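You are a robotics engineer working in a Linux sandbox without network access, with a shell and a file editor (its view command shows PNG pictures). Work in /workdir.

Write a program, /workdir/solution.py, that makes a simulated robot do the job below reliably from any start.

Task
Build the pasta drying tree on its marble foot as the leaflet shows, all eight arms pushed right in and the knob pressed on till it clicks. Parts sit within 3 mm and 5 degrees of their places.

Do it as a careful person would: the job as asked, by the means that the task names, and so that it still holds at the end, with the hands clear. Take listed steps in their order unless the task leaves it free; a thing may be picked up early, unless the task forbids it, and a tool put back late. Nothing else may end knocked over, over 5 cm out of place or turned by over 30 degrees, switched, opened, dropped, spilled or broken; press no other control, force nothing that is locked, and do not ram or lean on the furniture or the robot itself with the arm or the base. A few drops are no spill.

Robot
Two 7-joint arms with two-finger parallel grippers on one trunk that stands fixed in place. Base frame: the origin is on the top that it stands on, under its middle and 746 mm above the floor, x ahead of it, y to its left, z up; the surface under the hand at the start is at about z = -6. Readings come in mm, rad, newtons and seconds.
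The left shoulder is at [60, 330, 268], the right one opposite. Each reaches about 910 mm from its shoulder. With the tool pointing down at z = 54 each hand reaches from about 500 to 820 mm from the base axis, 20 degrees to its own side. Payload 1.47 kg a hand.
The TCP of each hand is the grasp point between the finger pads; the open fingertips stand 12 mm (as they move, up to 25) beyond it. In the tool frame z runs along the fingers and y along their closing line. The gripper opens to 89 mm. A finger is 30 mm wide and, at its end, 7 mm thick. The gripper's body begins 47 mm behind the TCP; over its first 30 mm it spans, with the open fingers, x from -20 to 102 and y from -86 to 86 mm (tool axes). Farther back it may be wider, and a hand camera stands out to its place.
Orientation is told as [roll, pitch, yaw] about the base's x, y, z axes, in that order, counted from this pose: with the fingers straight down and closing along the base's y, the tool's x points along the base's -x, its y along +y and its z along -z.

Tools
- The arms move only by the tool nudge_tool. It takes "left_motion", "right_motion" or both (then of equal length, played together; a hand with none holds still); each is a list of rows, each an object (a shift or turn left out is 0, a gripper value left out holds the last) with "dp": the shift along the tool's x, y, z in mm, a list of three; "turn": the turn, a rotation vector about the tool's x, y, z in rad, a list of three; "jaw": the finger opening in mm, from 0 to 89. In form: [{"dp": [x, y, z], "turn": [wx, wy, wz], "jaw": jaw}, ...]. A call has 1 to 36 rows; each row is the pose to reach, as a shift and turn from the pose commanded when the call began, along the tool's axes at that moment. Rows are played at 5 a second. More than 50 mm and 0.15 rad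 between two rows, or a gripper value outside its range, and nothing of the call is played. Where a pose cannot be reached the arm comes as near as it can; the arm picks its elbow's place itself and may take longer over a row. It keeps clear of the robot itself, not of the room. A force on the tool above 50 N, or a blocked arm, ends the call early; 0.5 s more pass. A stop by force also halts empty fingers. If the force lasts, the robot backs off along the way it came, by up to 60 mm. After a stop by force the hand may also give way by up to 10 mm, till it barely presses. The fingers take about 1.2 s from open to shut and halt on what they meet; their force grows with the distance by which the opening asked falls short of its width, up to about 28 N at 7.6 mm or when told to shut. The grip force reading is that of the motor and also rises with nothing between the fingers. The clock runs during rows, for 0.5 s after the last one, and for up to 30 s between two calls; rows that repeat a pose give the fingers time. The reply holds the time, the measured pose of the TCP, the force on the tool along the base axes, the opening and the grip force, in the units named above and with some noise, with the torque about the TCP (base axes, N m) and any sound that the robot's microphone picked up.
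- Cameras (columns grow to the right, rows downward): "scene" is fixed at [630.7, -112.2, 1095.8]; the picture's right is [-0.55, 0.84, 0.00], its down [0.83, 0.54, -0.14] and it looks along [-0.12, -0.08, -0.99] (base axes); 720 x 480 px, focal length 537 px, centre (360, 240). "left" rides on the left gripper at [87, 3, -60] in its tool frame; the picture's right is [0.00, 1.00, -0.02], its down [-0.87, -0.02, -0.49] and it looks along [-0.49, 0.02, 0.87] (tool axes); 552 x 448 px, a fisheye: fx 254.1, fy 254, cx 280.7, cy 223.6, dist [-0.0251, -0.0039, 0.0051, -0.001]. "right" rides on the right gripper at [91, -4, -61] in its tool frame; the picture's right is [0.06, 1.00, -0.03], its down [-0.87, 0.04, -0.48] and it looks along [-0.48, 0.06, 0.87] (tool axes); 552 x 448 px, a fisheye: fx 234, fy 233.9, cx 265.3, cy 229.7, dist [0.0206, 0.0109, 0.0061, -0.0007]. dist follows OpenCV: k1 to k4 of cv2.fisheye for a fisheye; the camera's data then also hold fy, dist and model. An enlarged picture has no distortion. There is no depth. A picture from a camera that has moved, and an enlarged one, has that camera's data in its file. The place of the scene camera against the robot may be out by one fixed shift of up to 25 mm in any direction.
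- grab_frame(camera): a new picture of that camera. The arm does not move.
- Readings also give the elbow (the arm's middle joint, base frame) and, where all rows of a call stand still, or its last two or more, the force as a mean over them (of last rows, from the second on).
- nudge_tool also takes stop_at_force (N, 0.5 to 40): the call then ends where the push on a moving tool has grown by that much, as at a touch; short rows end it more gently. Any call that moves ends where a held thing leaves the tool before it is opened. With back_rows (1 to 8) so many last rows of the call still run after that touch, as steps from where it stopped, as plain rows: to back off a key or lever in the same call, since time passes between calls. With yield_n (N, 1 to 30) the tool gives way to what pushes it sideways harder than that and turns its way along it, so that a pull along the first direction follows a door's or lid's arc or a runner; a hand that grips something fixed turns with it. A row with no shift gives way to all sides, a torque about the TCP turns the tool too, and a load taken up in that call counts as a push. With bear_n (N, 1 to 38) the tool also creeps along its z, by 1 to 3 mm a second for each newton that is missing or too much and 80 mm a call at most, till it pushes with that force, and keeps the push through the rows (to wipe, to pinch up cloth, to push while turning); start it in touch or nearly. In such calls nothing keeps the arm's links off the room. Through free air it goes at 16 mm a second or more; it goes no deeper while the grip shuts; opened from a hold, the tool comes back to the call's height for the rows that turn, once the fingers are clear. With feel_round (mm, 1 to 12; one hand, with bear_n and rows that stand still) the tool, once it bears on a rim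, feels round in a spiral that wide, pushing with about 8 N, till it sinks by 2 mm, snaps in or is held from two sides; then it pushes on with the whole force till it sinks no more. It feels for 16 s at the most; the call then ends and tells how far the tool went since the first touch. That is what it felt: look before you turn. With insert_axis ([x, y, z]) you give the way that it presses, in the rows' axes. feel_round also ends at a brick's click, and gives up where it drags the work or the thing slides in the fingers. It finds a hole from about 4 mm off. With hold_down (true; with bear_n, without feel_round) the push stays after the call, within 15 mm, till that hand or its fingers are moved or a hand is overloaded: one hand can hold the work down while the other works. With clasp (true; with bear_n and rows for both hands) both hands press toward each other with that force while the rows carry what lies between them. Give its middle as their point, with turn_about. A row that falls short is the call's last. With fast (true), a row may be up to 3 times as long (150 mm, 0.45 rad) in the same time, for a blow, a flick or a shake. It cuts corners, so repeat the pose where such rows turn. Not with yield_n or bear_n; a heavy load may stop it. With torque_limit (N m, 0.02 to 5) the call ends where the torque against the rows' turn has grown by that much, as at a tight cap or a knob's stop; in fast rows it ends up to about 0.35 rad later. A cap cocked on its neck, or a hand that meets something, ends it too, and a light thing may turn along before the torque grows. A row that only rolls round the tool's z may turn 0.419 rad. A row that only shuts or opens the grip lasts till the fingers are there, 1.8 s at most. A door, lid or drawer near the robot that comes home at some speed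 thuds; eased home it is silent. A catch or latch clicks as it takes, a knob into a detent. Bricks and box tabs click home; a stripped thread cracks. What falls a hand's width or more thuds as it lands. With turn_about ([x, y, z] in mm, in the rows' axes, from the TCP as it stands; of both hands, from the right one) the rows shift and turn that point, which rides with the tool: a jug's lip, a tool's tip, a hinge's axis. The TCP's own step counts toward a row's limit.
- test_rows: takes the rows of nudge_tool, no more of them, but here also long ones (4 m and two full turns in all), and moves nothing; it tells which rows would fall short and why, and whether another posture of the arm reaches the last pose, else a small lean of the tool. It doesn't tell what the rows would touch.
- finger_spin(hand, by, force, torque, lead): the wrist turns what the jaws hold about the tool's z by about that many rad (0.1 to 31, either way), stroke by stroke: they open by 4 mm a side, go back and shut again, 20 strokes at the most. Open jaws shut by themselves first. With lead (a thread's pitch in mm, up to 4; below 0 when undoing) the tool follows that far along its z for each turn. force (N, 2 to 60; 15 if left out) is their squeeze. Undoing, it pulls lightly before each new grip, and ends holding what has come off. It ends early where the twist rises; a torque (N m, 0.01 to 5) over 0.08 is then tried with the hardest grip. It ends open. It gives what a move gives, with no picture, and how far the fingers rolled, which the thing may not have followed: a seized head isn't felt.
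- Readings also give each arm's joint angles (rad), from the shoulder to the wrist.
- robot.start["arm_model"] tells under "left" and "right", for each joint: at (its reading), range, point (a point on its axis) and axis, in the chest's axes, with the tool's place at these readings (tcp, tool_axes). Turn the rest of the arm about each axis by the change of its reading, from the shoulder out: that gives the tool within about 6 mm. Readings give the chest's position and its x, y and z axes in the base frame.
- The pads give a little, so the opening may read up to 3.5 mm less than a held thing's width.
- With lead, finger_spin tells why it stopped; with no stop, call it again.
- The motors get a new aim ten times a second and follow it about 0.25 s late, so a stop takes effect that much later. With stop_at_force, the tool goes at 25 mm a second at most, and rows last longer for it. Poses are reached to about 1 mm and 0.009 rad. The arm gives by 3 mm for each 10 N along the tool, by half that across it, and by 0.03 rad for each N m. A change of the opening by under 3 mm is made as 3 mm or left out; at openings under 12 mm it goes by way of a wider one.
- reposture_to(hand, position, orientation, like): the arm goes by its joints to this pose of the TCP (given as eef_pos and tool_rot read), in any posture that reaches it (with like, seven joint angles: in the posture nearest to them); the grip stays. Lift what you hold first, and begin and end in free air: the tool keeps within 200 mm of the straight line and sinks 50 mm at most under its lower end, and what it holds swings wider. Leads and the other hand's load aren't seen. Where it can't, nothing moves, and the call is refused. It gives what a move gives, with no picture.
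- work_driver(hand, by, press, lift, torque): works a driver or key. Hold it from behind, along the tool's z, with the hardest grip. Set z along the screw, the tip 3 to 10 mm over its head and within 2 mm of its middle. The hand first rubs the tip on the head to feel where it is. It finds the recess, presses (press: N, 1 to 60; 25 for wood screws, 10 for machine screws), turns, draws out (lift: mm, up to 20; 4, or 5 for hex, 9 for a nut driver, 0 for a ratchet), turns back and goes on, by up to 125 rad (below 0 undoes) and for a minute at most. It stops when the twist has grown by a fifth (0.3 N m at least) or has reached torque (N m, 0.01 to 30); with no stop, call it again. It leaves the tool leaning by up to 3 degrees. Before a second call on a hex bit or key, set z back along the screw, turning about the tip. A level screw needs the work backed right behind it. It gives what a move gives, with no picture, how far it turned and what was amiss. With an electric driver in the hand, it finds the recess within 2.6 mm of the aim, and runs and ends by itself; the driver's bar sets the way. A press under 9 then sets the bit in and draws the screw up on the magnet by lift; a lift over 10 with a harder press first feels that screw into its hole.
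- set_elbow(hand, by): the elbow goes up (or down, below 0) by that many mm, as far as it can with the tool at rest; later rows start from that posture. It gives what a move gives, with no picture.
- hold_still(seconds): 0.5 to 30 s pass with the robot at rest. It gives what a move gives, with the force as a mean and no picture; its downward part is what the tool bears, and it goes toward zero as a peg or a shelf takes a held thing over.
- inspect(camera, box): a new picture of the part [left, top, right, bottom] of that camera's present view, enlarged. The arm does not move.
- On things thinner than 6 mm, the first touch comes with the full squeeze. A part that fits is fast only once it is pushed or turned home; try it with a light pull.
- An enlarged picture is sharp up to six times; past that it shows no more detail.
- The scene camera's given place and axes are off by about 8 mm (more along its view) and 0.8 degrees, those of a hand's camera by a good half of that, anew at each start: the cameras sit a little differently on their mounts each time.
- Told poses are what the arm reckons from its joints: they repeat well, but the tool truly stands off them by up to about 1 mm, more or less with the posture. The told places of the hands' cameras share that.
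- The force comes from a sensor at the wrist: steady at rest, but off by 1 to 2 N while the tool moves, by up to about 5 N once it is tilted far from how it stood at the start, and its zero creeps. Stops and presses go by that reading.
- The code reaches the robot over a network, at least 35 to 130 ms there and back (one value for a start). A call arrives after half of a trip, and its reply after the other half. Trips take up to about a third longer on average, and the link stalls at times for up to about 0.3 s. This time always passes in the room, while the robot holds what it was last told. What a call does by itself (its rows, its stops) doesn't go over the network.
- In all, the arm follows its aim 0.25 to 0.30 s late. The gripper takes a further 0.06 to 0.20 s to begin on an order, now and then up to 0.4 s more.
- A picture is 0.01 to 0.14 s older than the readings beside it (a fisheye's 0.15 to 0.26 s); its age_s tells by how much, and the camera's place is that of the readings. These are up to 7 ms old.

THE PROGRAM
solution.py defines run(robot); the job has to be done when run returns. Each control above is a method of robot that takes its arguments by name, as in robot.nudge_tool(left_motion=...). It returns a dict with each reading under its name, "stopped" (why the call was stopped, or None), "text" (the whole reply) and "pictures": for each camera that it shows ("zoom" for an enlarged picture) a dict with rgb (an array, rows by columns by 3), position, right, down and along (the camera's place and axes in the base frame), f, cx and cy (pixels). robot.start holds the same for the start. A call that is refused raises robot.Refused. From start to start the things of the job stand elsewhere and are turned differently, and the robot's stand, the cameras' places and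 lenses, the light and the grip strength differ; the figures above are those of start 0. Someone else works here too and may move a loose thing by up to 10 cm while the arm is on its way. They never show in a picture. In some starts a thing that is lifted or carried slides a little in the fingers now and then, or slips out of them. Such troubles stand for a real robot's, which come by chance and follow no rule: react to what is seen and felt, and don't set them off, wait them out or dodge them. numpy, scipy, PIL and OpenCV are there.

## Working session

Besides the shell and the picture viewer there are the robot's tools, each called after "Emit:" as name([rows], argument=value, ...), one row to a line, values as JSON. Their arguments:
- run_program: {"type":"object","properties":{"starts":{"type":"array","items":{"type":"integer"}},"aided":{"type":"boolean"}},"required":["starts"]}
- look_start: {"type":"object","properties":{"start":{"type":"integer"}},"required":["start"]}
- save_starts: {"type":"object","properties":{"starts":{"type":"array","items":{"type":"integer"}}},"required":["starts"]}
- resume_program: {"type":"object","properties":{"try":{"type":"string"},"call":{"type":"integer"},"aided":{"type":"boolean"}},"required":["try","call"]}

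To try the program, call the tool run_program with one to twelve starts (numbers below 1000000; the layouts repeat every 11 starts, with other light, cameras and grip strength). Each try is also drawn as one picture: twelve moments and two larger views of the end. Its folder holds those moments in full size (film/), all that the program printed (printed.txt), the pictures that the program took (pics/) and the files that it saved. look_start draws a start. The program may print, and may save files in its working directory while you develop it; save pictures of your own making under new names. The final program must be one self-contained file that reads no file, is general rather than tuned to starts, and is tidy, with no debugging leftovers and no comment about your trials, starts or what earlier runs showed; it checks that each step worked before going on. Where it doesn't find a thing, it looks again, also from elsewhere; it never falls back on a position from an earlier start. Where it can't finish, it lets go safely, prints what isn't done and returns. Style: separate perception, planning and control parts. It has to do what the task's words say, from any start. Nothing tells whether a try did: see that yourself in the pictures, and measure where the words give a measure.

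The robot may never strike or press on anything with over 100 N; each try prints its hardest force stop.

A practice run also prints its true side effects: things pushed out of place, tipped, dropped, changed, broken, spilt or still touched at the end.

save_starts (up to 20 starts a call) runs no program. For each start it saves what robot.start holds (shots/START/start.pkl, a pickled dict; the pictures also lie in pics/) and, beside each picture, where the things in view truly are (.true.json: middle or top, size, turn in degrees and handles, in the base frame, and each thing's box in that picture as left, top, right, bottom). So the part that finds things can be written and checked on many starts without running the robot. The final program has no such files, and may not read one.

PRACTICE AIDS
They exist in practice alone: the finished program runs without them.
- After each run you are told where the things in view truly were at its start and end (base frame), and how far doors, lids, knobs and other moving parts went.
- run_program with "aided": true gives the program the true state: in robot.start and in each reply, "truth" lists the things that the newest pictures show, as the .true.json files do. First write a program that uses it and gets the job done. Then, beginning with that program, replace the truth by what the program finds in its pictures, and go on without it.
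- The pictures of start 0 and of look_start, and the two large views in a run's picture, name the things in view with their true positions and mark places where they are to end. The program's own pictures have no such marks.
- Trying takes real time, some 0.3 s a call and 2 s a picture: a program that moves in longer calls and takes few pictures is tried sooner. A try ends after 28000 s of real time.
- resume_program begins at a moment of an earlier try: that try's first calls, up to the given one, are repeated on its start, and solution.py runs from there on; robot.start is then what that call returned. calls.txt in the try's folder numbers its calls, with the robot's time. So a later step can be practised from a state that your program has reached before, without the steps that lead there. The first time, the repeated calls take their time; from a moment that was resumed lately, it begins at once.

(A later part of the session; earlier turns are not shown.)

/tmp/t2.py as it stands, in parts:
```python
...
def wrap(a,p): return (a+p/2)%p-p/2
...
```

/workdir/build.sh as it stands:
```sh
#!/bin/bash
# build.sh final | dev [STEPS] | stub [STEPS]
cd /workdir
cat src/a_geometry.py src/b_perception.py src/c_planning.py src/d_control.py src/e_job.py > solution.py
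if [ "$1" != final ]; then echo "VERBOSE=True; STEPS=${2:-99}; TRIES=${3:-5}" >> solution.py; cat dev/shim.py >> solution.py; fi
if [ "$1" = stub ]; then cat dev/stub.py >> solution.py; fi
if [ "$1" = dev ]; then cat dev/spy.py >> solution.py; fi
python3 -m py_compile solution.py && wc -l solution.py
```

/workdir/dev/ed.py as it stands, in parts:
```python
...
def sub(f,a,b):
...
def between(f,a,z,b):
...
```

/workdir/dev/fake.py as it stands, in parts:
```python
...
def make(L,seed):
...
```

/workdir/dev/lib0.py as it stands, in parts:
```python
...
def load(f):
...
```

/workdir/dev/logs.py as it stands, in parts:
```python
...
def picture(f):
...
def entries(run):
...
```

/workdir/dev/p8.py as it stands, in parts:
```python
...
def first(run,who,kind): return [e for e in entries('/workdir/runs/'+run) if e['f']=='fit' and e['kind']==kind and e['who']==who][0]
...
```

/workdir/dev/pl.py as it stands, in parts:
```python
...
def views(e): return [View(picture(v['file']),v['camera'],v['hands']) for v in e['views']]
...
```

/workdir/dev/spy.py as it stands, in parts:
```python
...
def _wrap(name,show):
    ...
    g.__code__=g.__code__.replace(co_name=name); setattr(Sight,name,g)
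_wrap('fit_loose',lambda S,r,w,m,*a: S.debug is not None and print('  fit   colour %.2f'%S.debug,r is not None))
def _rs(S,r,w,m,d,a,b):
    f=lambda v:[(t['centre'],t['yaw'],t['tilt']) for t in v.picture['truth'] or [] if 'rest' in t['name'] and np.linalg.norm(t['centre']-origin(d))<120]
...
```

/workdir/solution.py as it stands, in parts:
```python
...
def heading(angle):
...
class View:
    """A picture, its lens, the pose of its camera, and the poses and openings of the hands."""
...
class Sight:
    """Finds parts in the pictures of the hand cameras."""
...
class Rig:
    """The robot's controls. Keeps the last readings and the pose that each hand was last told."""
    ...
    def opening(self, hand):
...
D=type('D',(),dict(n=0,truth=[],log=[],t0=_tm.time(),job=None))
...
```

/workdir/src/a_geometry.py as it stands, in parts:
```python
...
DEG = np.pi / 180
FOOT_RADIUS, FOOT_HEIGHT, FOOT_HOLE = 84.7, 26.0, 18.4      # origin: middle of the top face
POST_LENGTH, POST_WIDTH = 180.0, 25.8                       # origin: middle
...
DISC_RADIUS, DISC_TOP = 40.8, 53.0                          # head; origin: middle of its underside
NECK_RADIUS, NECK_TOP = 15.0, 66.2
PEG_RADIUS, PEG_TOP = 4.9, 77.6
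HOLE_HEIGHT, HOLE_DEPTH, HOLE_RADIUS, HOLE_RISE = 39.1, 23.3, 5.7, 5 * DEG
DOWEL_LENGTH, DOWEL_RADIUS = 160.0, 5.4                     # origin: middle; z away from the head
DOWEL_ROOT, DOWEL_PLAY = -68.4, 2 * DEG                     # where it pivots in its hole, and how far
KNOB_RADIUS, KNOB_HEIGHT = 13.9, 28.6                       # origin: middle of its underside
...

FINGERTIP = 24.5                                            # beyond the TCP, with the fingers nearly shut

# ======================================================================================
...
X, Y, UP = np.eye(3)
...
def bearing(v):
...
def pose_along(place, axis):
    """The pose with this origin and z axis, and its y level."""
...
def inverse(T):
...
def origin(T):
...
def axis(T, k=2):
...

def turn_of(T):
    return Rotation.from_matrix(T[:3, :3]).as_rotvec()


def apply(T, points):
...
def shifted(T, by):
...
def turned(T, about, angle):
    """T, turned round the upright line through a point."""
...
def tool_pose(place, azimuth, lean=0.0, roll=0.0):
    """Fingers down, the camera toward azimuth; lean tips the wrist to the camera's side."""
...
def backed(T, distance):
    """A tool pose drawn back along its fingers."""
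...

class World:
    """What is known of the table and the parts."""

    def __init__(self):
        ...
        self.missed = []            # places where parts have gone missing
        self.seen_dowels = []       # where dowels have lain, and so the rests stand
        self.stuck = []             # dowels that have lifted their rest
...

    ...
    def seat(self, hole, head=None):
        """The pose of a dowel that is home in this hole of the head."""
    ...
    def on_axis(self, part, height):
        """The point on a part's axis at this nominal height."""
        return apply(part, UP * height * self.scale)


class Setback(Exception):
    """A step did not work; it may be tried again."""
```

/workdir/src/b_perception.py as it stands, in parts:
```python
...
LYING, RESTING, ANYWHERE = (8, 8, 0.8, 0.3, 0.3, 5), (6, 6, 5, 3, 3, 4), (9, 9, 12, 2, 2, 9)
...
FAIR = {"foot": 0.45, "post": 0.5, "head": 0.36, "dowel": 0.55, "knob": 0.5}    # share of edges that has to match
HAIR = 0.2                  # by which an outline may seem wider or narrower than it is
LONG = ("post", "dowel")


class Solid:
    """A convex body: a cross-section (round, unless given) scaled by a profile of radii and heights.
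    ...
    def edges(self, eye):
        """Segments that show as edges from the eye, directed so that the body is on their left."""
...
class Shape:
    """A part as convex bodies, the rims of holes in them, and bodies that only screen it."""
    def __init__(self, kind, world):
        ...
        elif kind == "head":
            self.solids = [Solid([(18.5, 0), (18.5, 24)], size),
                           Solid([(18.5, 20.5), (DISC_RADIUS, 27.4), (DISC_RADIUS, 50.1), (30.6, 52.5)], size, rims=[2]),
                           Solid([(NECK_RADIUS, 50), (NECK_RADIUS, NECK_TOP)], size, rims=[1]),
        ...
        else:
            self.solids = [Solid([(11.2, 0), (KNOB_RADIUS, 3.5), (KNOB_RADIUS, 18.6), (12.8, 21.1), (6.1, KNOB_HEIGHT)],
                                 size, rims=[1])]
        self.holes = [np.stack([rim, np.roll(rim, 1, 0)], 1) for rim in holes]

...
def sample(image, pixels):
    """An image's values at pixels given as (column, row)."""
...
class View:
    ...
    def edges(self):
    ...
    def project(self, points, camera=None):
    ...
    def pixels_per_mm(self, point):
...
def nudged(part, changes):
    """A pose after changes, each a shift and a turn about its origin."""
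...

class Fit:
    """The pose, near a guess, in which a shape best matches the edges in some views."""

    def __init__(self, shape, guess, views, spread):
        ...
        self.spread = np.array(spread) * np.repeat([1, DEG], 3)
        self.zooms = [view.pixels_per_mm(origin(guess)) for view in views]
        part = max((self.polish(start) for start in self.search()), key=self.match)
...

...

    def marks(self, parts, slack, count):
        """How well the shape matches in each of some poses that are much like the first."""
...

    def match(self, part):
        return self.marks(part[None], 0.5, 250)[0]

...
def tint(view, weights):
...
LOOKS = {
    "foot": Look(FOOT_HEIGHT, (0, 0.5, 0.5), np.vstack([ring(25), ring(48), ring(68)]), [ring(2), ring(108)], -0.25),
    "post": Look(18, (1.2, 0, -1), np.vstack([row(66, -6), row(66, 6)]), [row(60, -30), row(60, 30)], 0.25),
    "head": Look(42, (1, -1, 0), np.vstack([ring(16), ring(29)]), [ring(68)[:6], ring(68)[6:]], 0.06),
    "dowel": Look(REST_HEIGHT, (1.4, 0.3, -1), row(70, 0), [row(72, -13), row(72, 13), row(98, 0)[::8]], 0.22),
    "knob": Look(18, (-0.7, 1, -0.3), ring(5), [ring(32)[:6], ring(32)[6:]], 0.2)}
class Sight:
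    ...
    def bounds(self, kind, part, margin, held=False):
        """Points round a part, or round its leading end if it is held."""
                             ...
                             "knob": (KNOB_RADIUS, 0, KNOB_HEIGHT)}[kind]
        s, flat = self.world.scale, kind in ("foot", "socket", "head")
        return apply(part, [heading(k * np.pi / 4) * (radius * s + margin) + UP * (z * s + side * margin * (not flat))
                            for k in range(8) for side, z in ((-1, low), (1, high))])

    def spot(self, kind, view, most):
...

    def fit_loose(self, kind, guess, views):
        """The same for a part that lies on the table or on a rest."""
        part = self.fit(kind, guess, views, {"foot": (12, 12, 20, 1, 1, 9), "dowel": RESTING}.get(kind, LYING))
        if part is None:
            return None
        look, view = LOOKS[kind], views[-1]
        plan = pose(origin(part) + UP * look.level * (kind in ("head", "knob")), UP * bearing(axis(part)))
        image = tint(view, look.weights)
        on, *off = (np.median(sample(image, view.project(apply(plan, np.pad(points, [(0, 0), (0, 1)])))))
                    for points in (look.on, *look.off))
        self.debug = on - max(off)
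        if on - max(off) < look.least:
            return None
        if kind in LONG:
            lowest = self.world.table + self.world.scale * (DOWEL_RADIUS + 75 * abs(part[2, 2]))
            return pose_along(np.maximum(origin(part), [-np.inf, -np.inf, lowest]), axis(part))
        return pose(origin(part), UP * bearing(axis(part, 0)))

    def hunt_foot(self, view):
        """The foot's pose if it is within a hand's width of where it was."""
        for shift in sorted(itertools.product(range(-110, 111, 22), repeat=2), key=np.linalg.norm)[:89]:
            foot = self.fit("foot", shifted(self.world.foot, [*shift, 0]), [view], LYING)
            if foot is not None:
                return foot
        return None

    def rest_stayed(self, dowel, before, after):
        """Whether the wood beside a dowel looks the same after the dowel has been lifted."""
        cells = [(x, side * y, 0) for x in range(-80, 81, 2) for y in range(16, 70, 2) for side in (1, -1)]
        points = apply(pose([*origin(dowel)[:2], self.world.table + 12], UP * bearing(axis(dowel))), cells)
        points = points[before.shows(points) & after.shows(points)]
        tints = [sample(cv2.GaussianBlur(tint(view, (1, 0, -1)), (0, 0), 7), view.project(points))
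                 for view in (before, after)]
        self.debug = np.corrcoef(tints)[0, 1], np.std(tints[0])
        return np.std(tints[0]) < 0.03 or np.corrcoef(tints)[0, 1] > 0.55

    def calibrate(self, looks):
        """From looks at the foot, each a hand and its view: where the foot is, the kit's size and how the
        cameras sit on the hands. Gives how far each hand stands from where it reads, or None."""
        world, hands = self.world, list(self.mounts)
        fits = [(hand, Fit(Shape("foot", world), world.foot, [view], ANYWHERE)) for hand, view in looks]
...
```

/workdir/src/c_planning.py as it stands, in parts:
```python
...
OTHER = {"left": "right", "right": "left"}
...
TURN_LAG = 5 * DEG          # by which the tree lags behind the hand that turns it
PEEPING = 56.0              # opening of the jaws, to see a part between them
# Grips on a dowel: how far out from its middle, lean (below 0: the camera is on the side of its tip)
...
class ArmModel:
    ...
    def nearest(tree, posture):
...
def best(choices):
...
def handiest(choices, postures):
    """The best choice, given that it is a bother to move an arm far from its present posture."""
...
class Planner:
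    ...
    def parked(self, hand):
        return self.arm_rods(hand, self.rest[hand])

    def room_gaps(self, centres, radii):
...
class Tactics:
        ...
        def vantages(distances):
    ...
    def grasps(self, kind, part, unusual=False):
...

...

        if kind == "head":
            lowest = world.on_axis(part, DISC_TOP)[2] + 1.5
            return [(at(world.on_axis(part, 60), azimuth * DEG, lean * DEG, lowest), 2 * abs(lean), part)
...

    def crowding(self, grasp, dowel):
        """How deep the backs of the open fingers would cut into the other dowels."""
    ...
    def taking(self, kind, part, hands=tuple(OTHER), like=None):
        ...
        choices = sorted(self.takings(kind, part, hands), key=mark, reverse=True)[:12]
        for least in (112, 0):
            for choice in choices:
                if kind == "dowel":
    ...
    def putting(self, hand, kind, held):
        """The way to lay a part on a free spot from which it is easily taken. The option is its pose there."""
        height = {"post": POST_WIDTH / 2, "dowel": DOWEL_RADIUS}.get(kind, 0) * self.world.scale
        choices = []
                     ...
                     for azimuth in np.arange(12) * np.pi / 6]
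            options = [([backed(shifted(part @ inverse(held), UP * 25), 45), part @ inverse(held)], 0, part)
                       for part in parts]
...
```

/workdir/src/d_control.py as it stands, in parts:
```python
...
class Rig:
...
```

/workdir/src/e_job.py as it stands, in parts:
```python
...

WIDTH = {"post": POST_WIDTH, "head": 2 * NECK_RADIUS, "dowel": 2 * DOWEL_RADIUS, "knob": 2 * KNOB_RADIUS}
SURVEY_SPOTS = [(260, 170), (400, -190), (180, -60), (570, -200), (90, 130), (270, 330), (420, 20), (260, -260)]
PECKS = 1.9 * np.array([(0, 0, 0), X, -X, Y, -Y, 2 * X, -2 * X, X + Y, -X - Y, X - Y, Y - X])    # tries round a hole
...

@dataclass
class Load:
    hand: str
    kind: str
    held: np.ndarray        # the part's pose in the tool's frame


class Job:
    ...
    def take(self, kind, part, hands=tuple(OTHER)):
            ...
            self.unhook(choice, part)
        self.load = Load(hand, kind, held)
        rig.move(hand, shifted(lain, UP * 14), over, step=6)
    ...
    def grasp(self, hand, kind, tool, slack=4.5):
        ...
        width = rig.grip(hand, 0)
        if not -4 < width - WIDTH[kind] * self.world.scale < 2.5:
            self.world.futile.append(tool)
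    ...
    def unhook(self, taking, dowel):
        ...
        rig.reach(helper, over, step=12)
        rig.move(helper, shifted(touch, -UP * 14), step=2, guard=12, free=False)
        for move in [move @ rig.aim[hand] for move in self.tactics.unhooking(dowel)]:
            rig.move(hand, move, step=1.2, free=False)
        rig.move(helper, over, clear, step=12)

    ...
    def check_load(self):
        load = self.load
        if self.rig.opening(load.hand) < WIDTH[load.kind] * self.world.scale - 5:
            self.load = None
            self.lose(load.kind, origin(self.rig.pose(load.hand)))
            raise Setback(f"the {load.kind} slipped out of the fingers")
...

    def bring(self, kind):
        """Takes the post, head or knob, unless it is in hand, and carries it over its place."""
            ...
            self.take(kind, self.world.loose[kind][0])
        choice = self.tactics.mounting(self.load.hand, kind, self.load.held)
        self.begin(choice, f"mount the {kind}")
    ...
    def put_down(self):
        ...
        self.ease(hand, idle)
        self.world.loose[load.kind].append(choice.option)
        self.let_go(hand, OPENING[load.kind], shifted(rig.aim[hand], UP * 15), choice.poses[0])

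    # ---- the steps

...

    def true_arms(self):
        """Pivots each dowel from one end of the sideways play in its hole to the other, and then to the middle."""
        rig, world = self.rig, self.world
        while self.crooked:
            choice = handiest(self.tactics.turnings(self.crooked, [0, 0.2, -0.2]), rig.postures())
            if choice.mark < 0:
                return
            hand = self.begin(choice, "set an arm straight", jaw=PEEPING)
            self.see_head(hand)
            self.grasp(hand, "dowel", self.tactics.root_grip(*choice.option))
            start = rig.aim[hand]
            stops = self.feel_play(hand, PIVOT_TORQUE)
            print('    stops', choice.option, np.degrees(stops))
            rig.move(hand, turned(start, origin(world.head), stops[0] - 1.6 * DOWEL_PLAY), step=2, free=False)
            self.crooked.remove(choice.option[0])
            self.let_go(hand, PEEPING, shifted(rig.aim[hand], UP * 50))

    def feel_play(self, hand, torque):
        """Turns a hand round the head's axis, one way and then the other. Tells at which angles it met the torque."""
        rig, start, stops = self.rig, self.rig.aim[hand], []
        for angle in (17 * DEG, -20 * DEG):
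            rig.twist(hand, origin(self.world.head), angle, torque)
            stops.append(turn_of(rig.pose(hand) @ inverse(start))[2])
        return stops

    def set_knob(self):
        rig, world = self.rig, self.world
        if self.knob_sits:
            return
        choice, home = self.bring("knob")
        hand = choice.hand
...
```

```bash
cd /workdir && cp -r src src_036 && cat > /tmp/e1.py <<'E'
import sys; sys.path.insert(0,'dev')
from ed import *
# ---- geometry
sub('a','''NECK_RADIUS, NECK_TOP = 15.0, 66.2
''','''COLLAR_RADIUS, COLLAR_TOP = 18.5, 20.5
NECK_RADIUS, NECK_TOP = 15.0, 66.2
''')
sub('a','''
FINGERTIP = 24.5 ''','''LONG, ROUND = ("post", "dowel"), ("head", "knob")
# The radii and heights at which each part can touch a table, and the tilts in degrees at which it lies still there.
HULL = {"post": [(POST_WIDTH / 2, -70), (POST_WIDTH / 2, 70)], "dowel": [(DOWEL_RADIUS, -78), (DOWEL_RADIUS, 78)],
        "head": [(COLLAR_RADIUS, 0), (DISC_RADIUS, 27.4), (DISC_RADIUS, 50.1), (3.7, PEG_TOP)],
        "knob": [(11.2, 0), (KNOB_RADIUS, 3.5), (KNOB_RADIUS, 18.6), (12.8, 21.1), (6.1, KNOB_HEIGHT)]}
STILL = {"post": [90], "dowel": [90], "head": [0, 51, 90, 144], "knob": [0, 90, 132, 180]}

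FINGERTIP = 24.5 ''')
sub('a','''def turn_of(T):''','''def tilt_of(T):
    return np.arccos(np.clip(T[2, 2], -1, 1))


def turn_of(T):''')
sub('a','''class World:''','''def is_tipped(kind, part):
    return kind in ROUND and tilt_of(part) > 25 * DEG


class World:''')
sub('a','''        self.seen_dowels = [] ''','''        self.upset = False          # whether something has fallen among them
        self.seen_dowels = [] ''')
sub('a','''        return apply(part, UP * height * self.scale)
''','''        return apply(part, UP * height * self.scale)

    def middle(self, kind, part):
        return self.on_axis(part, (HULL[kind][0][1] + HULL[kind][-1][1]) / 2)

    def lowest(self, kind, part):
        tilt = tilt_of(part)
        return part[2, 3] + self.scale * np.dot(HULL[kind], [-np.sin(tilt), np.cos(tilt)]).min()

    def laid(self, kind, part, spot):
        """A part, turned as it is, with its middle over a spot and its lowest point as high as that."""
        return shifted(part, spot - np.r_[self.middle(kind, part)[:2], self.lowest(kind, part)])
''')
# ---- perception
sub('b','''LONG = ("post", "dowel")
''','')
sub('b','''[Solid([(18.5, 0), (18.5, 24)], size),
                           Solid([(18.5, 20.5), (DISC_RADIUS, 27.4), (DISC_RADIUS, 50.1), (30.6, 52.5)], size, rims=[2]),''',
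'''[Solid([(COLLAR_RADIUS, 0), (COLLAR_RADIUS, 24)], size),
                           Solid([(COLLAR_RADIUS, COLLAR_TOP), *HULL["head"][1:3], (30.6, 52.5)], size, rims=[2]),''')
sub('b','''[Solid([(11.2, 0), (KNOB_RADIUS, 3.5), (KNOB_RADIUS, 18.6), (12.8, 21.1), (6.1, KNOB_HEIGHT)],
                                 size, rims=[1])]''','''[Solid(HULL["knob"], size, rims=[1])]''')
between('b','''    def marks(self, parts, slack, count):''','''    def match(self, part):''','')
sub('b','''class Fit:
''','''def likeness(shape, views, parts, slack, count):
    """How well a shape matches the edges in some views, in each of some poses that are much like the first."""
    marks = [np.zeros((len(parts), 1))]
    for view in views:
        strokes = shape.strokes(parts[0], view, count)
        placed = strokes.reshape(-1, 3) @ parts[:, :3, :3].transpose(0, 2, 1) + origin(parts)[:, None]
        drawn = view.project(placed).reshape(len(parts), -1, 2, 2)
        marks.append(view.edges.nearest(shape.kind, drawn, max(2.0, slack * view.pixels_per_mm(origin(parts[0]))))[0])
    return np.hstack(marks).mean(1)


class Fit:
''')
sub('b','''        self.zooms = [view''','''        self.marks = partial(likeness, shape, views)
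        self.zooms = [view''')
sub('b','''        s, flat = self.world.scale, kind in ("foot", "socket", "head")
''','''        s, flat = self.world.scale, kind in ("foot", "socket", "head")
        if kind == "head" and is_tipped(kind, part):
            low, high, flat = 0, PEG_TOP, False
''')
between('b','''    def fit_loose(self''','''    def hunt_foot''','''    def fit_loose(self, kind, guess, views):
        """The same for a part that lies on the table or on a rest, or as it has fallen."""
        world, shape = self.world, Shape(kind, self.world)
        fit = Fit(shape, guess, views, {"foot": (12, 12, 20, 1, 1, 9), "dowel": RESTING}.get(kind, LYING))
        if kind in (HULL if world.upset else ROUND) and fit.mark < FAIR[kind] + 0.2:
            others = [Fit(shape, other, views, RESTING) for other in self.tumbles(shape, guess, views)]
            fit = max([fit] + [other for other in others if other.mark > max(fit.mark, FAIR[kind]) + 0.05],
                      key=lambda fit: fit.mark)
        part = fit.part
        if fit.mark < FAIR[kind] or not self.stands_out(kind, part, views[-1]):
            return None
        if kind in LONG:
            return pose_along(origin(part) + UP * max(0, world.table - world.lowest(kind, part)), axis(part))
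        return part if tilt_of(part) > 8 * DEG else pose(origin(part), UP * bearing(axis(part, 0)))

    def tumbles(self, shape, guess, views):
        """The likeliest poses of a part that has fallen on the table or the foot, and shows where the guess does."""
        world, kind, eye = self.world, shape.kind, origin(views[-1].camera)
        middle = world.middle(kind, guess)
        turns = (itertools.product(range(-8, 9, 4), range(66, 115, 8)) if kind in LONG else
                 [(yaw, tilt) for tilt in STILL[kind] for yaw in range(0, 360, 12 if tilt % 180 else 360)])
        by_foot = world.foot is not None and np.linalg.norm(middle - origin(world.foot)) < FOOT_RADIUS + 30
        shifts = np.pad(list(itertools.product((0, 3, -3, 6, -6, 9, -9, 13, -13), repeat=2)), [(0, 0), (0, 4)])
        found = []
        for (yaw, tilt), floor in itertools.product(turns, {0, by_foot * FOOT_HEIGHT * world.scale}):
            part = pose(turn=UP * (bearing(axis(guess)) + yaw * DEG)) @ pose(turn=Y * tilt * DEG)
            part = world.laid(kind, part, np.r_[middle[:2], world.table + floor])
            nearer = (world.middle(kind, part) - middle)[2] / (eye - middle)[2]
            parts = nudged(shifted(part, nearer * (eye - middle) * [1, 1, 0]), shifts)
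            marks = likeness(shape, views, parts, 3.0, 60)
            found.append((marks.max(), parts[marks.argmax()]))
        return [part for _, part in sorted(found, key=lambda pair: -pair[0])[:4]]

    def stands_out(self, kind, part, view):
        """Whether a part's colour is found where it seems to lie, and not around it."""
        look = LOOKS[kind]
        place = self.world.middle(kind, part) + 3 * UP if kind in ROUND else origin(part)
        plan, image = pose(place, UP * bearing(axis(part))), tint(view, look.weights)
        on, *off = (np.median(sample(image, view.project(apply(plan, np.pad(points, [(0, 0), (0, 1)])))))
                    for points in (look.on, *look.off))
        return on - max(off) > look.least

''')
# ---- planning
sub('c','''PEEPING = 56.0 ''','''LOW_LEANS = (-50 * DEG, 22 * DEG)       # how far a hand can lean with its fingertips at the table
PEEPING = 56.0 ''')
sub('c','''        return self.arm_rods(hand, self.rest[hand])
''','''        """An arm at rest, with the berth that the robot gives it."""
        return self.arm_rods(hand, self.rest[hand]) + 18 * np.eye(7)[6]
''')
sub('c','''        if kind == "head":
            lowest = world.on_axis''','''        if is_tipped(kind, part):
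            return self.tipped_grasps(kind, part, (25, -25) if unusual and kind == "head" else (0,))
        if kind == "head":
            lowest = world.on_axis''')
sub('c','''    def crowding(self''','''    def tipped_grasps(self, kind, part, spins):
        """Grips across a knob, or the neck or collar of a head, that has tipped over. They cost the less the
        more upright the hand can set it down."""
        world, tilt = self.world, tilt_of(part)
        if kind == "knob":
            place, facing, most = np.r_[world.on_axis(part, 11)[:2], world.lowest(kind, part) + 3], 0, 90 * DEG
        elif tilt < 110 * DEG:
            place, facing, most = world.on_axis(part, DISC_TOP + 2), tilt, 92 * DEG
        else:
            place, facing, most = world.on_axis(part, COLLAR_TOP - 2), tilt - np.pi, 62 * DEG
        found = []
        for spin, side, lean in itertools.product(spins, (1, -1), np.linspace(*LOW_LEANS, 7)):
            face = pose(place, UP * bearing(axis(part))) @ pose(turn=Y * facing) @ pose(turn=UP * spin * DEG)
            slant = side * lean - facing
            tip = [-11 * np.sin(slant), 0, 15 * abs(np.sin(slant))]
            grasp = face @ backed(tool_pose(tip, bearing(side * X), side * slant), FINGERTIP)
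            if abs(slant) < most:
                _, still, rocking = setting_down(kind, inverse(grasp) @ part)
                found.append((grasp, (still + rocking) / 3 + 8 * abs(slant), part))
        return found

    def crowding(self''')
sub('c','''@dataclass
class Choice:''','''def setting_down(kind, held):
    """The hand's lean that sets a held part on the table as upright as can be; in degrees, the tilt at which
    the part then comes to rest, and how far it rocks to get there."""
    upright = np.arctan2(-held[0, 2], -held[2, 2])
    for still in STILL[kind]:
        wanted = upright - np.copysign(still * DEG, upright)
        lean = wanted if kind in LONG else np.clip(wanted, *LOW_LEANS)
        rocking = abs(lean - wanted) / DEG
        if rocking < (23 if kind == "knob" else 12):
            break
    return lean, still, rocking


@dataclass
class Choice:''')
sub('c','''        for least in (112, 0):
''','''        if is_tipped(kind, part):
            return best(choices[:1])
        for least in (112, 0):
''')
between('c','''        height = {"post": POST_WIDTH / 2, "dowel": DOWEL_RADIUS}.get''','''            options = [([backed(shifted(part @ inverse(held)''','''        lean, choices = setting_down(kind, held)[0], []
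        for spot in self.free_spots(kind)[:150]:
            parts = [self.world.laid(kind, tool_pose(spot, azimuth * DEG, lean) @ held, spot)
                     for azimuth in range(0, 360, 30)]
''')
# ---- job
sub('e','''    held: np.ndarray        # the part's pose in the tool's frame
''','''    held: np.ndarray        # the part's pose in the tool's frame
    tipped: bool            # whether it is only held to be stood up
''')
sub('e','''WIDTH = {"post": POST_WIDTH, "head": 2 * NECK_RADIUS, "dowel": 2 * DOWEL_RADIUS, "knob": 2 * KNOB_RADIUS}
''','''WIDTHS = {"post": [POST_WIDTH], "head": [2 * NECK_RADIUS, 2 * COLLAR_RADIUS], "dowel": [2 * DOWEL_RADIUS],
          "knob": [2 * KNOB_RADIUS]}
''')
sub('e','''        if not -4 < width - WIDTH[kind] * self.world.scale < 2.5:''','''        if not any(-4 < width - usual * self.world.scale < 2.5 for usual in WIDTHS[kind]):''')
sub('e','''< WIDTH[load.kind] * self.world.scale - 5:
            self.load = None
''','''< WIDTHS[load.kind][0] * self.world.scale - 5:
            self.load, self.world.upset = None, True
''')
sub('e','Load(hand, kind, held)','Load(hand, kind, held, is_tipped(kind, part))')
between('e','''        rig.move(helper, shifted(touch, -UP * 14)''','''        rig.move(helper, over, clear''','''        rig.move(helper, shifted(touch, -UP * 14), step=2, guard=8, free=False)
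        rig.move(helper, shifted(rig.aim[helper], -UP * 6), step=2, free=False)
        idle = rig.force(hand)
        for move in [move @ rig.aim[hand] for move in self.tactics.unhooking(dowel)]:
            rig.move(hand, move, step=1.2, free=False)
        for _ in range(5):
            if 2.5 < (idle - rig.force(hand))[2] < 20:
                rig.move(hand, shifted(rig.aim[hand], UP * 3), step=1.2, free=False)
''')
between('e','''    def bring(self, kind):''','''        choice = self.tactics.mounting''','''    def fetch(self, kind):
        """Takes the post, head or knob, unless it is in hand. One that has tipped over is first stood up."""
        for _ in range(4):
            if not self.load:
                self.need(kind)
                self.take(kind, self.world.loose[kind][0])
            if not self.load.tipped:
                return
            self.put_down()
        raise Setback(f"the {kind} won't stand up")

    def bring(self, kind):
        """Carries the post, head or knob over its place."""
        self.fetch(kind)
''')
sub('e','''        self.world.loose[load.kind].append(choice.option)
''','''        self.world.loose[load.kind].append(choice.option)
        if load.tipped:
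            self.lose(load.kind, origin(choice.option))
''')
between('e','''    def true_arms(self):''','''    def feel_play''','''    def true_arms(self):
        """Sets every arm straight, and once more those that then stand askew when seen from above."""
        for _ in range(3):
            while self.crooked:
                choice = handiest(self.tactics.turnings(self.crooked, [0, 0.2, -0.2]), self.rig.postures())
                if choice.mark > 0:
                    self.true_arm(choice)
                self.crooked.remove(choice.option[0])
            crown = self.world.on_axis(self.world.head, HOLE_HEIGHT)
            choices = [choice for hand in OTHER for choice in self.tactics.vantages(hand, crown, 380)]
            if choices:
                hand = self.begin(handiest(choices, self.rig.postures()), "look at the arms", jaw=89)
                tips = [self.world.on_axis(self.world.seat(hole), DOWEL_LENGTH / 2 + 15) for hole in range(8)]
                self.crooked = self.sight.crooked_arms(self.look(hand, np.array(tips)))
            if not self.crooked:
                return

    def true_arm(self, choice):
        """Pivots a dowel from one end of the sideways play in its hole to the other, and then to the middle."""
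        rig = self.rig
        hand = self.begin(choice, "set an arm straight", jaw=PEEPING)
        self.see_head(hand)
        self.grasp(hand, "dowel", self.tactics.root_grip(*choice.option))
        start = rig.aim[hand]
        stops = self.feel_play(hand, PIVOT_TORQUE)
        print('    stops', choice.option, np.degrees(stops))
        rig.move(hand, turned(start, origin(self.world.head), stops[0] - 1.6 * DOWEL_PLAY), step=2, free=False)
        self.let_go(hand, PEEPING, shifted(rig.aim[hand], UP * 50))

''')
sub('b','''    def rest_stayed(self''','''    def crooked_arms(self, view):
        """The holes whose dowels stand askew to the others."""
        seats = [self.world.seat(hole) for hole in range(8)]
        dowels = [self.fit("dowel", seat, [view], (3, 3, 2, 1.5, 1.5, 3)) for seat in seats]
        skews = {hole: wrap(bearing(axis(dowel)) - bearing(axis(seats[hole])))
                 for hole, dowel in enumerate(dowels) if dowel is not None}
        print('    skews', {hole: round(skew / DEG, 1) for hole, skew in skews.items()})
        return {hole for hole, skew in skews.items() if abs(skew - np.median([*skews.values()])) > DOWEL_PLAY / 2}

    def rest_stayed(self''')
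sub('dev/spy.py','''_wrap('fit_loose',lambda S,r,w,m,*a: S.debug is not None and print('  fit   colour %.2f'%S.debug,r is not None))
''','''_wrap('fit_loose',lambda S,r,w,m,k,*a: r is not None and print('  fit   found',k,origin(r),'tilt %.0f'%(tilt_of(r)/DEG)))
''')
E
python3 /tmp/e1.py; grep -n "WIDTH\[" src/*.py; sed -n '/def lower/,/def fetch(/p' src/e_job.py; cat dev/ed.py
```

```text
    def lower(self, home, at, depth, force):
        """Lowers the load into or onto its place till it bears; tells how far short of home it is."""
        rig, load = self.rig, self.load
        self.aim_load(shifted(home, UP * (depth + 5)), at)
        rig.move(load.hand, shifted(rig.aim[load.hand], -UP * (depth + 5 + force / 3)), step=2, guard=force, free=False)
        self.check_load()
        return self.world.on_axis(rig.pose(load.hand) @ load.held, at)[2] - self.world.on_axis(home, at)[2]

    def let_go(self, hand, jaw, *retreat):
        self.rig.grip(hand, jaw)
        if self.carried(hand):
            self.load = None
        self.rig.reach(hand, *retreat)

    def fetch(self, kind):
F=dict(a='/workdir/src/a_geometry.py',b='/workdir/src/b_perception.py',c='/workdir/src/c_planning.py',d='/workdir/src/d_control.py',e='/workdir/src/e_job.py')
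def sub(f,a,b):
    f=F.get(f,f); s=open(f).read(); assert s.count(a)==1,(f,s.count(a),a); open(f,'w').write(s.replace(a,b))
def between(f,a,z,b):
    f=F.get(f,f); s=open(f).read(); assert s.count(a)==1,(f,s.count(a),a); i=s.index(a); j=s.index(z,i+len(a)) if z else len(s); open(f,'w').write(s[:i]+b+s[j:])
```

```bash
cd /workdir && cat dev/logs.py dev/mkresume.py dev/x4.py; cat fake.sh
```

```text
import pickle,glob,os,json,sys,numpy as np
from PIL import Image
def picmap(run):
    ns=[int(l.split()[0]) for l in open(run+'/calls.txt') if 'inspect' in l or 'grab_frame' in l]
    fs=sorted([f for f in glob.glob(run+'/pics/*.png') if not os.path.basename(f).startswith('000')],key=lambda f:int(os.path.basename(f).split('_')[0]))
    return dict(zip(ns,fs))
def picture(f):
    p=json.load(open(f[:-4]+'.json')); p['rgb']=np.array(Image.open(f).convert('RGB')); p['file']=f; return p
def entries(run):
    m=picmap(run)
    for e in pickle.load(open(run+'/log.pkl','rb')):
        vs=[e['view']] if 'view' in e else sum(e['views'].values(),[]) if isinstance(e['views'],dict) else e['views']
        for v in vs: v['file']=m.get(v['n'])
        e['run']=run
        yield e
if __name__=='__main__':
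    sys.path.insert(0,'/workdir'); from sheet import sheet
    fs=[]
    for a in sys.argv[3:]:
        if a.isdigit(): fs.append(m[int(a)])
        else: m=picmap('/workdir/runs/'+a)
    sheet(fs,'/workdir/pics/s.png',int(sys.argv[1]),int(sys.argv[2]))
"""python3 dev/mkresume.py RUN STEP EXPFILE : dev build + state of that step + experiment(job)"""
import sys,pickle,os,base64
run,step,exp=sys.argv[1],int(sys.argv[2]),sys.argv[3]
os.system('./build.sh dev 99 '+(sys.argv[4] if len(sys.argv)>4 else '4'))
e=[e for e in pickle.load(open(f'runs/{run}/log.pkl','rb')) if e['f']=='state' and e['step']==step][0]
import glob
st=pickle.load(open(sorted(glob.glob('shots/*/start.pkl'))[0],'rb'))
n=run.split('start')[1]
if os.path.exists(f'shots/{n}/start.pkl'): st=pickle.load(open(f'shots/{n}/start.pkl','rb'))
else: print('no shot of this start: lenses wrong')
lens={h:{k:v for k,v in st['pictures'][h].items() if k!='rgb'} for h in('left','right')}
import numpy as np, json
def plain(x):
    if isinstance(x,np.ndarray): return {'__a':x.tolist()}
    if isinstance(x,set): return {'__s':[int(i) for i in x]}
    if isinstance(x,dict): return {k:plain(v) for k,v in x.items()}
    if isinstance(x,(list,tuple)): return [plain(v) for v in x]
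    if isinstance(x,np.generic): return x.item()
    return x
blob=json.dumps(plain(dict(e,lens=lens,shape=list(st['pictures']['left']['rgb'].shape),start={k:st[k] for k in('arm_model','chest axes','chest position')})))
print('state at call',e['call'])
open('solution.py','a').write('''
import json as _js
_S=_js.loads(%r,object_hook=lambda d:np.array(d['__a']) if '__a' in d else set(d['__s']) if '__s' in d else d)
'''%blob+open(exp).read()+'''
def run(robot):
    R=type('R',(),dict(__getattr__=lambda s,k:getattr(robot,k)))()
    R.start=dict(_S['start'],**{k:v for k,v in robot.start.items() if k!='pictures'},pictures={h:dict(l,rgb=np.zeros(_S['shape'])) for h,l in _S['lens'].items()})
    job=D.job=Job(R); vars(job.world).update(_S['world']); job.sight.mounts.update(_S['mounts']); job.rig.offset=_S['offset']; job.rig.aim={h:job.rig.pose(h) for h in OTHER}
    try: experiment(job)
    except Exception: print(_tb.format_exc()[-1500:])
    try: D.log.append(dict(f='end',views=[],truth=sum([robot.grab_frame(camera=c).get('truth') or [] for c in('scene','left','right')],[]),world=wmeta(job.world)))
    except Exception: pass
    _pk.dump(D.log,open('log.pkl','wb')); print(' '*2000)
''')
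def experiment(job):
    for name,step in job.steps()[_S['step']:_S['step']+4]+[('leave',job.leave)]:
        print('##',name.replace(' ','_'),'call',D.n,'t',job.rig.reading['time'])
        if not job.attempt(step,TRIES): print('GAVE UP'); break
#!/bin/bash
export OMP_NUM_THREADS=1 OPENBLAS_NUM_THREADS=1; cd /workdir
(timeout 560 python3 dev/fake.py "$1" 0 1 2 3 4 > /tmp/f1.txt 2>&1 & timeout 560 python3 dev/fake.py "$1" 5 6 7 8 9 10 > /tmp/f2.txt 2>&1; wait)
cat /tmp/f1.txt /tmp/f2.txt | wc -l; cat /tmp/f1.txt /tmp/f2.txt | grep -v "worst ([0-9][0-9],.*\[\]$" | cut -c1-330
```

```bash
cd /workdir && export OMP_NUM_THREADS=1 OPENBLAS_NUM_THREADS=1 && ./build.sh final && cat > dev/loose.py <<'E'
"""python3 dev/loose.py KINDS UPSET RUN... : replays the first fit of each collect/locate through fit_loose"""
import sys,time; sys.path[:0]=['/workdir','/workdir/dev']
import solution as S, numpy as np
from logs import *
np.set_printoptions(precision=1,suppress=True,linewidth=200)
N={'post':'square post','head':'round head','dowel':'dowel arm','knob':'green knob'}
kinds,upset=sys.argv[1].split(','),int(sys.argv[2]); quiet='-q' in sys.argv
marks=[]
_i=S.Fit.__init__
def init(s,*a): _i(s,*a); marks.append((round(float(s.mark),2),int(S.tilt_of(s.part)/S.DEG)))
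S.Fit.__init__=init
n=0
for run in [a for a in sys.argv[3:] if a[0]!='-']:
    seen=set()
    for e in entries(run):
        if e['f']!='fit' or e['who'] not in('collect','locate') or e['kind'] not in kinds: continue
        key=tuple(v['n'] for v in e['views'])
        if key in seen: continue
        seen.add(key)
        w=S.World(); vars(w).update(e['world']); w.upset=bool(upset); k=e['kind']
        sg=S.Sight.__new__(S.Sight); sg.world=w
        views=[S.View(picture(v['file']),v['camera'],v['hands']) for v in e['views']]
        marks.clear(); t0=time.time(); r=sg.fit_loose(k,e['guess'],views); dt=time.time()-t0
        mid=w.middle(k,e['guess'] if r is None else r); n+=1
        ts=sorted([t for t in e['views'][-1]['truth'] or [] if t['name']==N[k]],key=lambda t:np.linalg.norm(mid-t['centre']))
        d=mid-ts[0]['centre'] if ts else np.full(3,999.)
        good=(r is None and np.linalg.norm(d)>40) or (r is not None and np.linalg.norm(d)<7 and (k in S.LONG or abs(S.tilt_of(r)/S.DEG-ts[0]['tilt'])<8))
        if not good or (not quiet and r is not None): print('' if good else 'BAD',run[5:],e['who'],k,key,None if r is None else int(S.tilt_of(r)/S.DEG),'err',d,ts[:1] and ts[0]['tilt'],marks,'%.1fs'%dt,flush=True)
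print(n,'cases')
E
(timeout 500 python3 dev/loose.py head 1 runs/036_start33 | cut -c1-190 | awk '!s[$2$3$6$7$8]++' | head -16) & (timeout 500 python3 dev/loose.py head,knob 0 -q runs/036_start3[4-9] runs/036_start4* | cut -c1-190 | head -30); wait
```

```text
2264 solution.py
47 cases
 036_start33 collect head (89,) 0 err [0.8 1.6 0.3] 0 [(0.85, 0)] 0.5s
 036_start33 locate head (162, 164) 0 err [0.9 0.3 0.3] 0 [(0.77, 0)] 0.9s
 036_start33 collect head (174,) 145 err [-0.1  1.   0. ] 145 [(0.12, 0), (0.81, 145), (0.26, 146), (0.81, 145), (0.81, 145)] 3.7s
 036_start33 collect head (197,) 145 err [-0.2  1.8 -1.3] 145 [(0.07, 0), (0.75, 145), (0.75, 145), (0.76, 145), (0.21, 51)] 3.2s
 036_start33 collect head (212,) 145 err [-1.4  1.3 -2.1] 145 [(0.11, 0), (0.63, 145), (0.64, 145), (0.65, 145), (0.14, 93)] 3.3s
 036_start33 collect head (219,) 145 err [-0.2  1.7  0.4] 145 [(0.07, 0), (0.72, 145), (0.72, 145), (0.72, 145), (0.73, 145)] 3.3s
 036_start33 collect head (245,) 145 err [-0.4  1.1 -1.7] 145 [(0.09, 0), (0.73, 145), (0.73, 145), (0.73, 145), (0.13, 99)] 2.9s
 036_start33 collect head (259,) 145 err [-1.6  1.5 -1.9] 145 [(0.09, 0), (0.62, 145), (0.62, 145), (0.62, 145), (0.15, 146)] 3.2s
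 036_start33 collect head (267,) 145 err [-1.4  0.7  1.6] 145 [(0.08, 0), (0.73, 145), (0.73, 145), (0.73, 145), (0.14, 147)] 2.9s
 036_start33 collect head (293,) 145 err [-0.5  1.1 -2.8] 145 [(0.09, 0), (0.76, 145), (0.76, 145), (0.76, 145), (0.15, 141)] 3.1s
 036_start33 collect head (307,) 145 err [-2.2  1.8 -1.2] 145 [(0.1, 0), (0.64, 145), (0.64, 145), (0.63, 145), (0.16, 93)] 3.3s
BAD 036_start33 collect head (308,) 151 err [-374.4   11.4   15.6] 145 [(0.14, 0), (0.17, 93), (0.47, 151), (0.42, 151), (0.16, 88)] 3.0s
 036_start33 collect head (316,) 145 err [-0.   0.6  0.8] 145 [(0.09, 0), (0.74, 145), (0.74, 145), (0.73, 145), (0.16, 140)] 3.1s
 036_start33 collect head (342,) 145 err [-0.7  1.9 -2. ] 145 [(0.06, 0), (0.75, 145), (0.75, 145), (0.76, 145), (0.1, 87)] 3.3s
 036_start33 collect head (357,) 145 err [-1.3  2.3 -0.9] 145 [(0.1, 0), (0.62, 145), (0.62, 145), (0.63, 145), (0.12, 87)] 3.1s
 036_start33 collect head (364,) 145 err [-1.2  0.7  1.4] 145 [(0.1, 0), (0.72, 145), (0.73, 145), (0.73, 145), (0.16, 154)] 3.0s
```

```bash
cd /workdir && cat > /tmp/e2.py <<'E'
import sys; sys.path.insert(0,'dev')
from ed import *
sub('b','max(fit.mark, FAIR[kind]) + 0.05','max(fit.mark, 0.5) + 0.05')
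E
python3 /tmp/e2.py; cat > dev/inject.py <<'E'

# ---------------- injected drops
_call2=Rig.call
I=type('I',(),dict(rng=None,left=None,load=None,at=0))
def _inj(self,control,**a):
    r=_call2(self,control,**a); job=D.job
    if I.rng is None:
        seed=int(self.robot.start['pictures']['left']['rgb'].sum()); I.rng=np.random.default_rng(seed)
        I.left=dict(PLANS[seed%len(PLANS)]); print('## plan',I.left)
    if job is None or job.load is None or r.get('pictures'): return r
    L=job.load
    if L is not I.load:
        I.load=L; I.at=I.rng.integers(2,{'dowel':15}.get(L.kind,6)) if I.left.get(L.kind,0)>0 and not L.tipped and (L.kind!='dowel' or I.rng.random()<.5) else -1
    I.at-=1
    if I.at==0:
        I.left[L.kind]-=1; h=L.hand; d=self.aim[h][:3,:3].T@heading(I.rng.uniform(0,7))*7; o=self.opening(h)
        _call2(self,'nudge_tool',**{h+'_motion':[dict(dp=(d*k).tolist(),jaw=o+5) for k in (0,1,2,3,2,1,0)]})
        _call2(self,'nudge_tool',**{h+'_motion':[dict(jaw=0.)]*8}); self.aim[h]=self.pose(h)
        raise Setback('DROP %s at %s'%(L.kind,np.round(origin(self.pose(h)@L.held)).astype(int).tolist()))
    return r
_inj.__code__=_inj.__code__.replace(co_name='move'); Rig.call=_inj
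E
./build.sh dev 99 8; echo "PLANS=[dict(head=3,knob=2),dict(dowel=4,knob=2),dict(post=2,head=1,dowel=2,knob=2)]" >> solution.py; cat dev/inject.py >> solution.py; export OMP_NUM_THREADS=1 OPENBLAS_NUM_THREADS=1; cp solution.py /tmp/inj.py; cat dev/fake.py | head -70
```

```text
2354 solution.py
"""kinematic dry run: python3 dev/fake.py SEED LAYOUTS..."""
import pickle,time,sys,glob; sys.path.insert(0,"/workdir")
for f in sorted(glob.glob('/workdir/src/*.py')): exec(compile(open(f).read(),f,'exec'))
src=open('/workdir/dev/study.py').read().split("if __name__")[0].split('\n',2)[2]; exec(src)
LOGGED={0:'028_start0',1:'028_start1',2:'028_start2',3:'028_start3',4:'028_start4',6:'027_start6',7:'028_start7',8:'028_start8',10:'028_start10'}
class FRig(Rig):
    def __init__(self,robot):
        self.reading=dict(robot.start,stopped=None,text='heard: snap'); self.offset={h:np.zeros(3) for h in OTHER}
        self.P={h:Rig.pose(self,h) for h in OTHER}; self.aim=dict(self.P); self.hops=0; self.worst=(99,''); self.legs=[]
    def pose(self,h): return self.P[h].copy()
    def put(self,h,Q):
        J=self.job; pl=J.planner; o=OTHER[h]
        self.reading[h+'_joint angles']=Q[-1]; self.P[h]=self.aim[h]=J.arms[h].tool(Q[-1:])[0]
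        g=pl.gaps(h,Q,np.vstack([MAST,pl.arm_rods(o,self.posture(o),self.opening(o))]),self.opening(h),fingers=False)[:,:2].min()
        f=sys._getframe(1)
        while f.f_code.co_name in('move','reach','travel','go','grip','move_both'): f=f.f_back
        self.worst=min(self.worst,(int(g),f.f_code.co_name))
    def move(self,h,*goals,step=25.,jaw=None,guard=None,free=True):
        arm=self.job.arms[h]; Q=[self.posture(h)]; last=self.aim[h]
        if jaw is not None: self.reading[h+'_opening']=jaw
        for g in goals:
            c=inverse(last)@g; n=int(np.linalg.norm(origin(c))/25+np.linalg.norm(turn_of(c))/.13)+1
            for k in range(1,n+1):
                q,ok=arm.follow((last@pose(origin(c)*k/n,turn_of(c)*k/n))[None],Q[-1][None])
                if not ok[0] or np.minimum(q-arm.low,arm.high-q).min()<0: self.put(h,np.array(Q)); self.reading['stopped']='ik'; return False
                Q.append(q[0])
            last=g
        self.put(h,np.array(Q)); return True
    def twist(self,*a): pass
    def move_both(self,sh,count=3): return all([self.move(h,shifted(self.aim[h],s)) for h,s in sh.items()])
    def grip(self,h,jaw):
        f=sys._getframe(1); k=f.f_locals.get('kind') if f.f_code.co_name=='grasp' else 'dowel' if f.f_code.co_name=='turn_tree' else None
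        self.reading[h+'_opening']=WIDTH[k]*self.job.world.scale if k else jaw; return self.opening(h)
    def travel(self,h,arm,postures,share=1):
        self.legs.append(len(postures))
        for g in postures:
            self.hops+=int(np.abs((g-self.posture(h))/HOP).max())+1; self.put(h,np.linspace(self.posture(h),g,30))
class FJob(Job):
    def look(self,*a): return None
    def see(self,h,k,guess,*a): return guess
    def check_hold(self): pass
    def fit_load(self,*v): return True
    def sight_dowel(self,hand,holder,hole):
        for gap in(45,14): self.rig.reach(hand,self.world.seat(hole)@pose(UP*(HOLE_DEPTH+gap))@inverse(self.load.held))
    def feed(self,h,o,out): self.rig.reach(h,shifted(self.rig.aim[h],-18*out)); return 18
    def push_end(self,h,o,seat): self.rig.reach(h,self.tactics.push_pose(seat)); return -2
    def shift_foot(self,hand,post): Job.shift_foot(self,hand,post)
    def unhook(self,t,d):
        c=self.tactics.pinning(t,d); T=c.poses[2] if c.mark>0 else np.eye(4); print('Setback: pin %s %.0f/%.0f d%.0f %d %d'%(t.hand[0],t.mark,c.mark,np.linalg.norm((apply(T,UP*24)-origin(d))[:2]),np.degrees(np.arcsin(-T[2,0])),np.degrees(np.arcsin(T[2,1])))); Job.unhook(self,t,d)
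    def survey(self,w): raise Setback('survey')
def make(L,seed):
    global Rig
    st,w,_=setup(L); R=np.random.default_rng([L,seed])
    if L in LOGGED:
        lw=[e for e in pickle.load(open(f'/workdir/runs/{LOGGED[L]}/log.pkl','rb')) if e['f']=='state' and e['step']==3][0]['world']
        w.loose['dowel']=[pose_along([*origin(d)[:2],w.table+w.scale*(11.5 if abs(d[2,2])>.056 else 17)],unit(axis(d)*[1,1,0])+UP*(abs(d[2,2])>.056)*.11*np.sign(d[2,2])) for d in lw['loose']['dowel']]
    if seed:
        k=R.uniform(.93,1.06)/w.scale; w.scale*=k; t=R.uniform(-12,0); J=0 if seed<100 else 1
        G=pose([300,0,0]+J*R.normal(0,20,3)*[1,1,0],UP*J*R.normal(0,.08))@pose([-300,0,0])
        for p in [w.foot]+sum(w.loose.values(),[]): p[2,3]=t+(p[2,3]-w.table)*k; p[:2,3]+=R.normal(0,1,2); p[:]=G@p
        if J:
            for p in [w.foot]+w.loose['post']: p[:]=turned(p,origin(p),R.uniform(0,6.3))
        w.table=t
    S=Sight.__new__(Sight); S.world=w
    w.outline=[c[:2] for k,ps in [('foot',[w.foot]),*w.loose.items()] for p in ps for c in S.bounds(k,p,-5)]; w.seen_dowels=[d.copy() for d in w.loose['dowel']]
    keep=Rig; Rig=type('X',(),dict(__new__=lambda c,r:FRig(r),pose=keep.pose)); job=FJob(type('R',(),dict(start=st))); Rig=keep
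    vars(job.world).update(vars(w)); job.rig.job=job; job.sight.fit_loose=lambda k,g,v:g.copy()
    return job
if __name__=='__main__':
  for seed in eval(sys.argv[1]):
```

```bash
cd /workdir && export OMP_NUM_THREADS=1 OPENBLAS_NUM_THREADS=1 && sed -i "s/WIDTH\[k\]/WIDTHS[k][0]/; s/job.sight.fit_loose=lambda k,g,v:g.copy()/job.sight.fit_loose=lambda k,g,v:g.copy(); job.sight.crooked_arms=lambda v:set()/" dev/fake.py && cat > dev/fake_tip.py <<'E'
exec(open('/workdir/dev/fake.py').read().split("if __name__=='__main__':\n  for")[0])
kind=sys.argv[1]
for L in map(int,sys.argv[2:]):
    out=[]
    for n,tilt in enumerate(STILL[kind][1:]):
        job=make(L,0); w=job.world; R=np.random.default_rng([L,n]); job.get_ready(); w.foot=w.stand=job.tactics.site(); w.post_stands=True
        if kind=='knob':
            w.head=w.foot@pose(UP*140*w.scale); w.filled=set(range(8)); w.loose['head']=[]; w.loose['dowel']=[]
        r=R.uniform(130,260); spot=origin(w.foot)+r*heading(R.uniform(0,7)); spot[2]=w.table
        part=w.laid(kind,pose(turn=UP*R.uniform(0,7))@pose(turn=Y*tilt*DEG)@pose(turn=UP*R.uniform(0,7)),spot)
        w.loose[kind]=[part]; w.outline+=[c[:2] for c in job.sight.bounds(kind,part,-5)]; seq=[tilt]
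        def lose(k,near):
            p=w.loose[k][-1]; t=tilt_of(p)/DEG; s=min(STILL[k],key=lambda s:abs(s-t)); seq.append(int(t))
            w.loose[k]=[w.laid(k,pose(turn=UP*bearing(axis(p)))@pose(turn=Y*s*DEG),np.r_[w.middle(k,p)[:2],w.table])]
        job.lose=lose; t0=time.time()
        try: job.fetch(kind); res='ok'
        except Setback as e: res=str(e)
        out.append('r%d %s %s %ds'%(r,seq,res,time.time()-t0))
    print(kind,L,' | '.join(out),flush=True)
E
(timeout 550 python3 dev/fake_tip.py head 0 1 2 3 4 5 6 7 8 9 10 > /tmp/a.txt 2>&1 & timeout 550 python3 dev/fake_tip.py knob 0 1 2 3 4 5 6 7 8 9 10 > /tmp/b.txt 2>&1; wait); cat /tmp/a.txt /tmp/b.txt
```

```text
head 0 r212 [51, 0] ok 0s | r245 [90, 50, 0] ok 0s | r140 [144, 96, 51, 0] ok 0s
head 1 r196 [51, 3] ok 0s | r173 [90, 90, 51, 0] ok 0s | r188 [144, 90, 54, 0] ok 1s
head 2 r164 [51, 0] ok 0s | r246 [90, 50, 0] ok 0s | r240 [144, 90, 51, 0] ok 0s
head 3 r141 [51, 2] ok 0s | r162 [90, 50, 0] ok 5s | r133 [144, 89, 51, 3] ok 0s
head 4 r252 [51] no hand can take the head 0s | r257 [90, 50, 0] ok 0s | r209 [144, 90, 51, 3] ok 0s
head 5 r234 [51, 0] ok 0s | r230 [90] no hand can take the head 0s | r160 [144, 89, 50, 0] ok 0s
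head 6 r199 [51, 0] ok 0s | r203 [90, 53, 0] ok 1s | r258 [144, 90, 51, 0] ok 0s
head 7 r211 [51, 0] ok 0s | r230 [90, 54, 3] ok 0s | r166 [144, 89, 54, 0] ok 0s
head 8 r172 [51, 0] ok 0s | r151 [90, 90, 54, 50, 50] the head won't stand up 0s | r184 [144, 95, 50, 50, 0] the head won't stand up 4s
head 9 r243 [51, 3] ok 0s | r237 [90, 50, 0] ok 0s | r210 [144, 89, 54, 0] ok 0s
head 10 r254 [51, 0] ok 0s | r149 [90, 51, 2] ok 0s | r165 [144, 90, 90, 50, 0] the head won't stand up 0s
knob 0 r212 [90, 18] ok 0s | r245 [132] no hand can take the knob 0s | r140 [180] no hand can take the knob 0s
knob 1 r196 [90, 89] no hand can put the knob down 2s | r173 [132] no hand can take the knob 0s | r188 [180] no hand can take the knob 0s
knob 2 r164 [90] no hand can take the knob 0s | r246 [132, 90] no hand can put the knob down 2s | r240 [180] no hand can put the knob down 1s
knob 3 r141 [90] no hand can take the knob 0s | r162 [132] no hand can take the knob 0s | r133 [180] no hand can take the knob 0s
knob 4 r252 [90] no hand can take the knob 0s | r257 [132] no hand can take the knob 0s | r209 [180, 132, 89, 90, 90] the knob won't stand up 7s
knob 5 r234 [90, 89] no hand can put the knob down 2s | r230 [132] no hand can put the knob down 2s | r160 [180] no hand can take the knob 0s
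knob 6 r199 [90] no hand can put the knob down 2s | r203 [132] no hand can put the knob down 1s | r258 [180, 143, 90, 90, 90] the knob won't stand up 7s
knob 7 r211 [90] no hand can put the knob down 1s | r230 [132, 90] no hand can put the knob down 4s | r166 [180] no hand can put the knob down 2s
knob 8 r172 [90] no hand can take the knob 0s | r151 [132] no hand can take the knob 0s | r184 [180] no hand can take the knob 0s
knob 9 r243 [90, 90, 90, 90, 90] the knob won't stand up 2s | r237 [132] no hand can take the knob 0s | r210 [180] no hand can take the knob 0s
knob 10 r254 [90, 18] ok 2s | r149 [132] no hand can take the knob 0s | r165 [180] no hand can take the knob 0s
```

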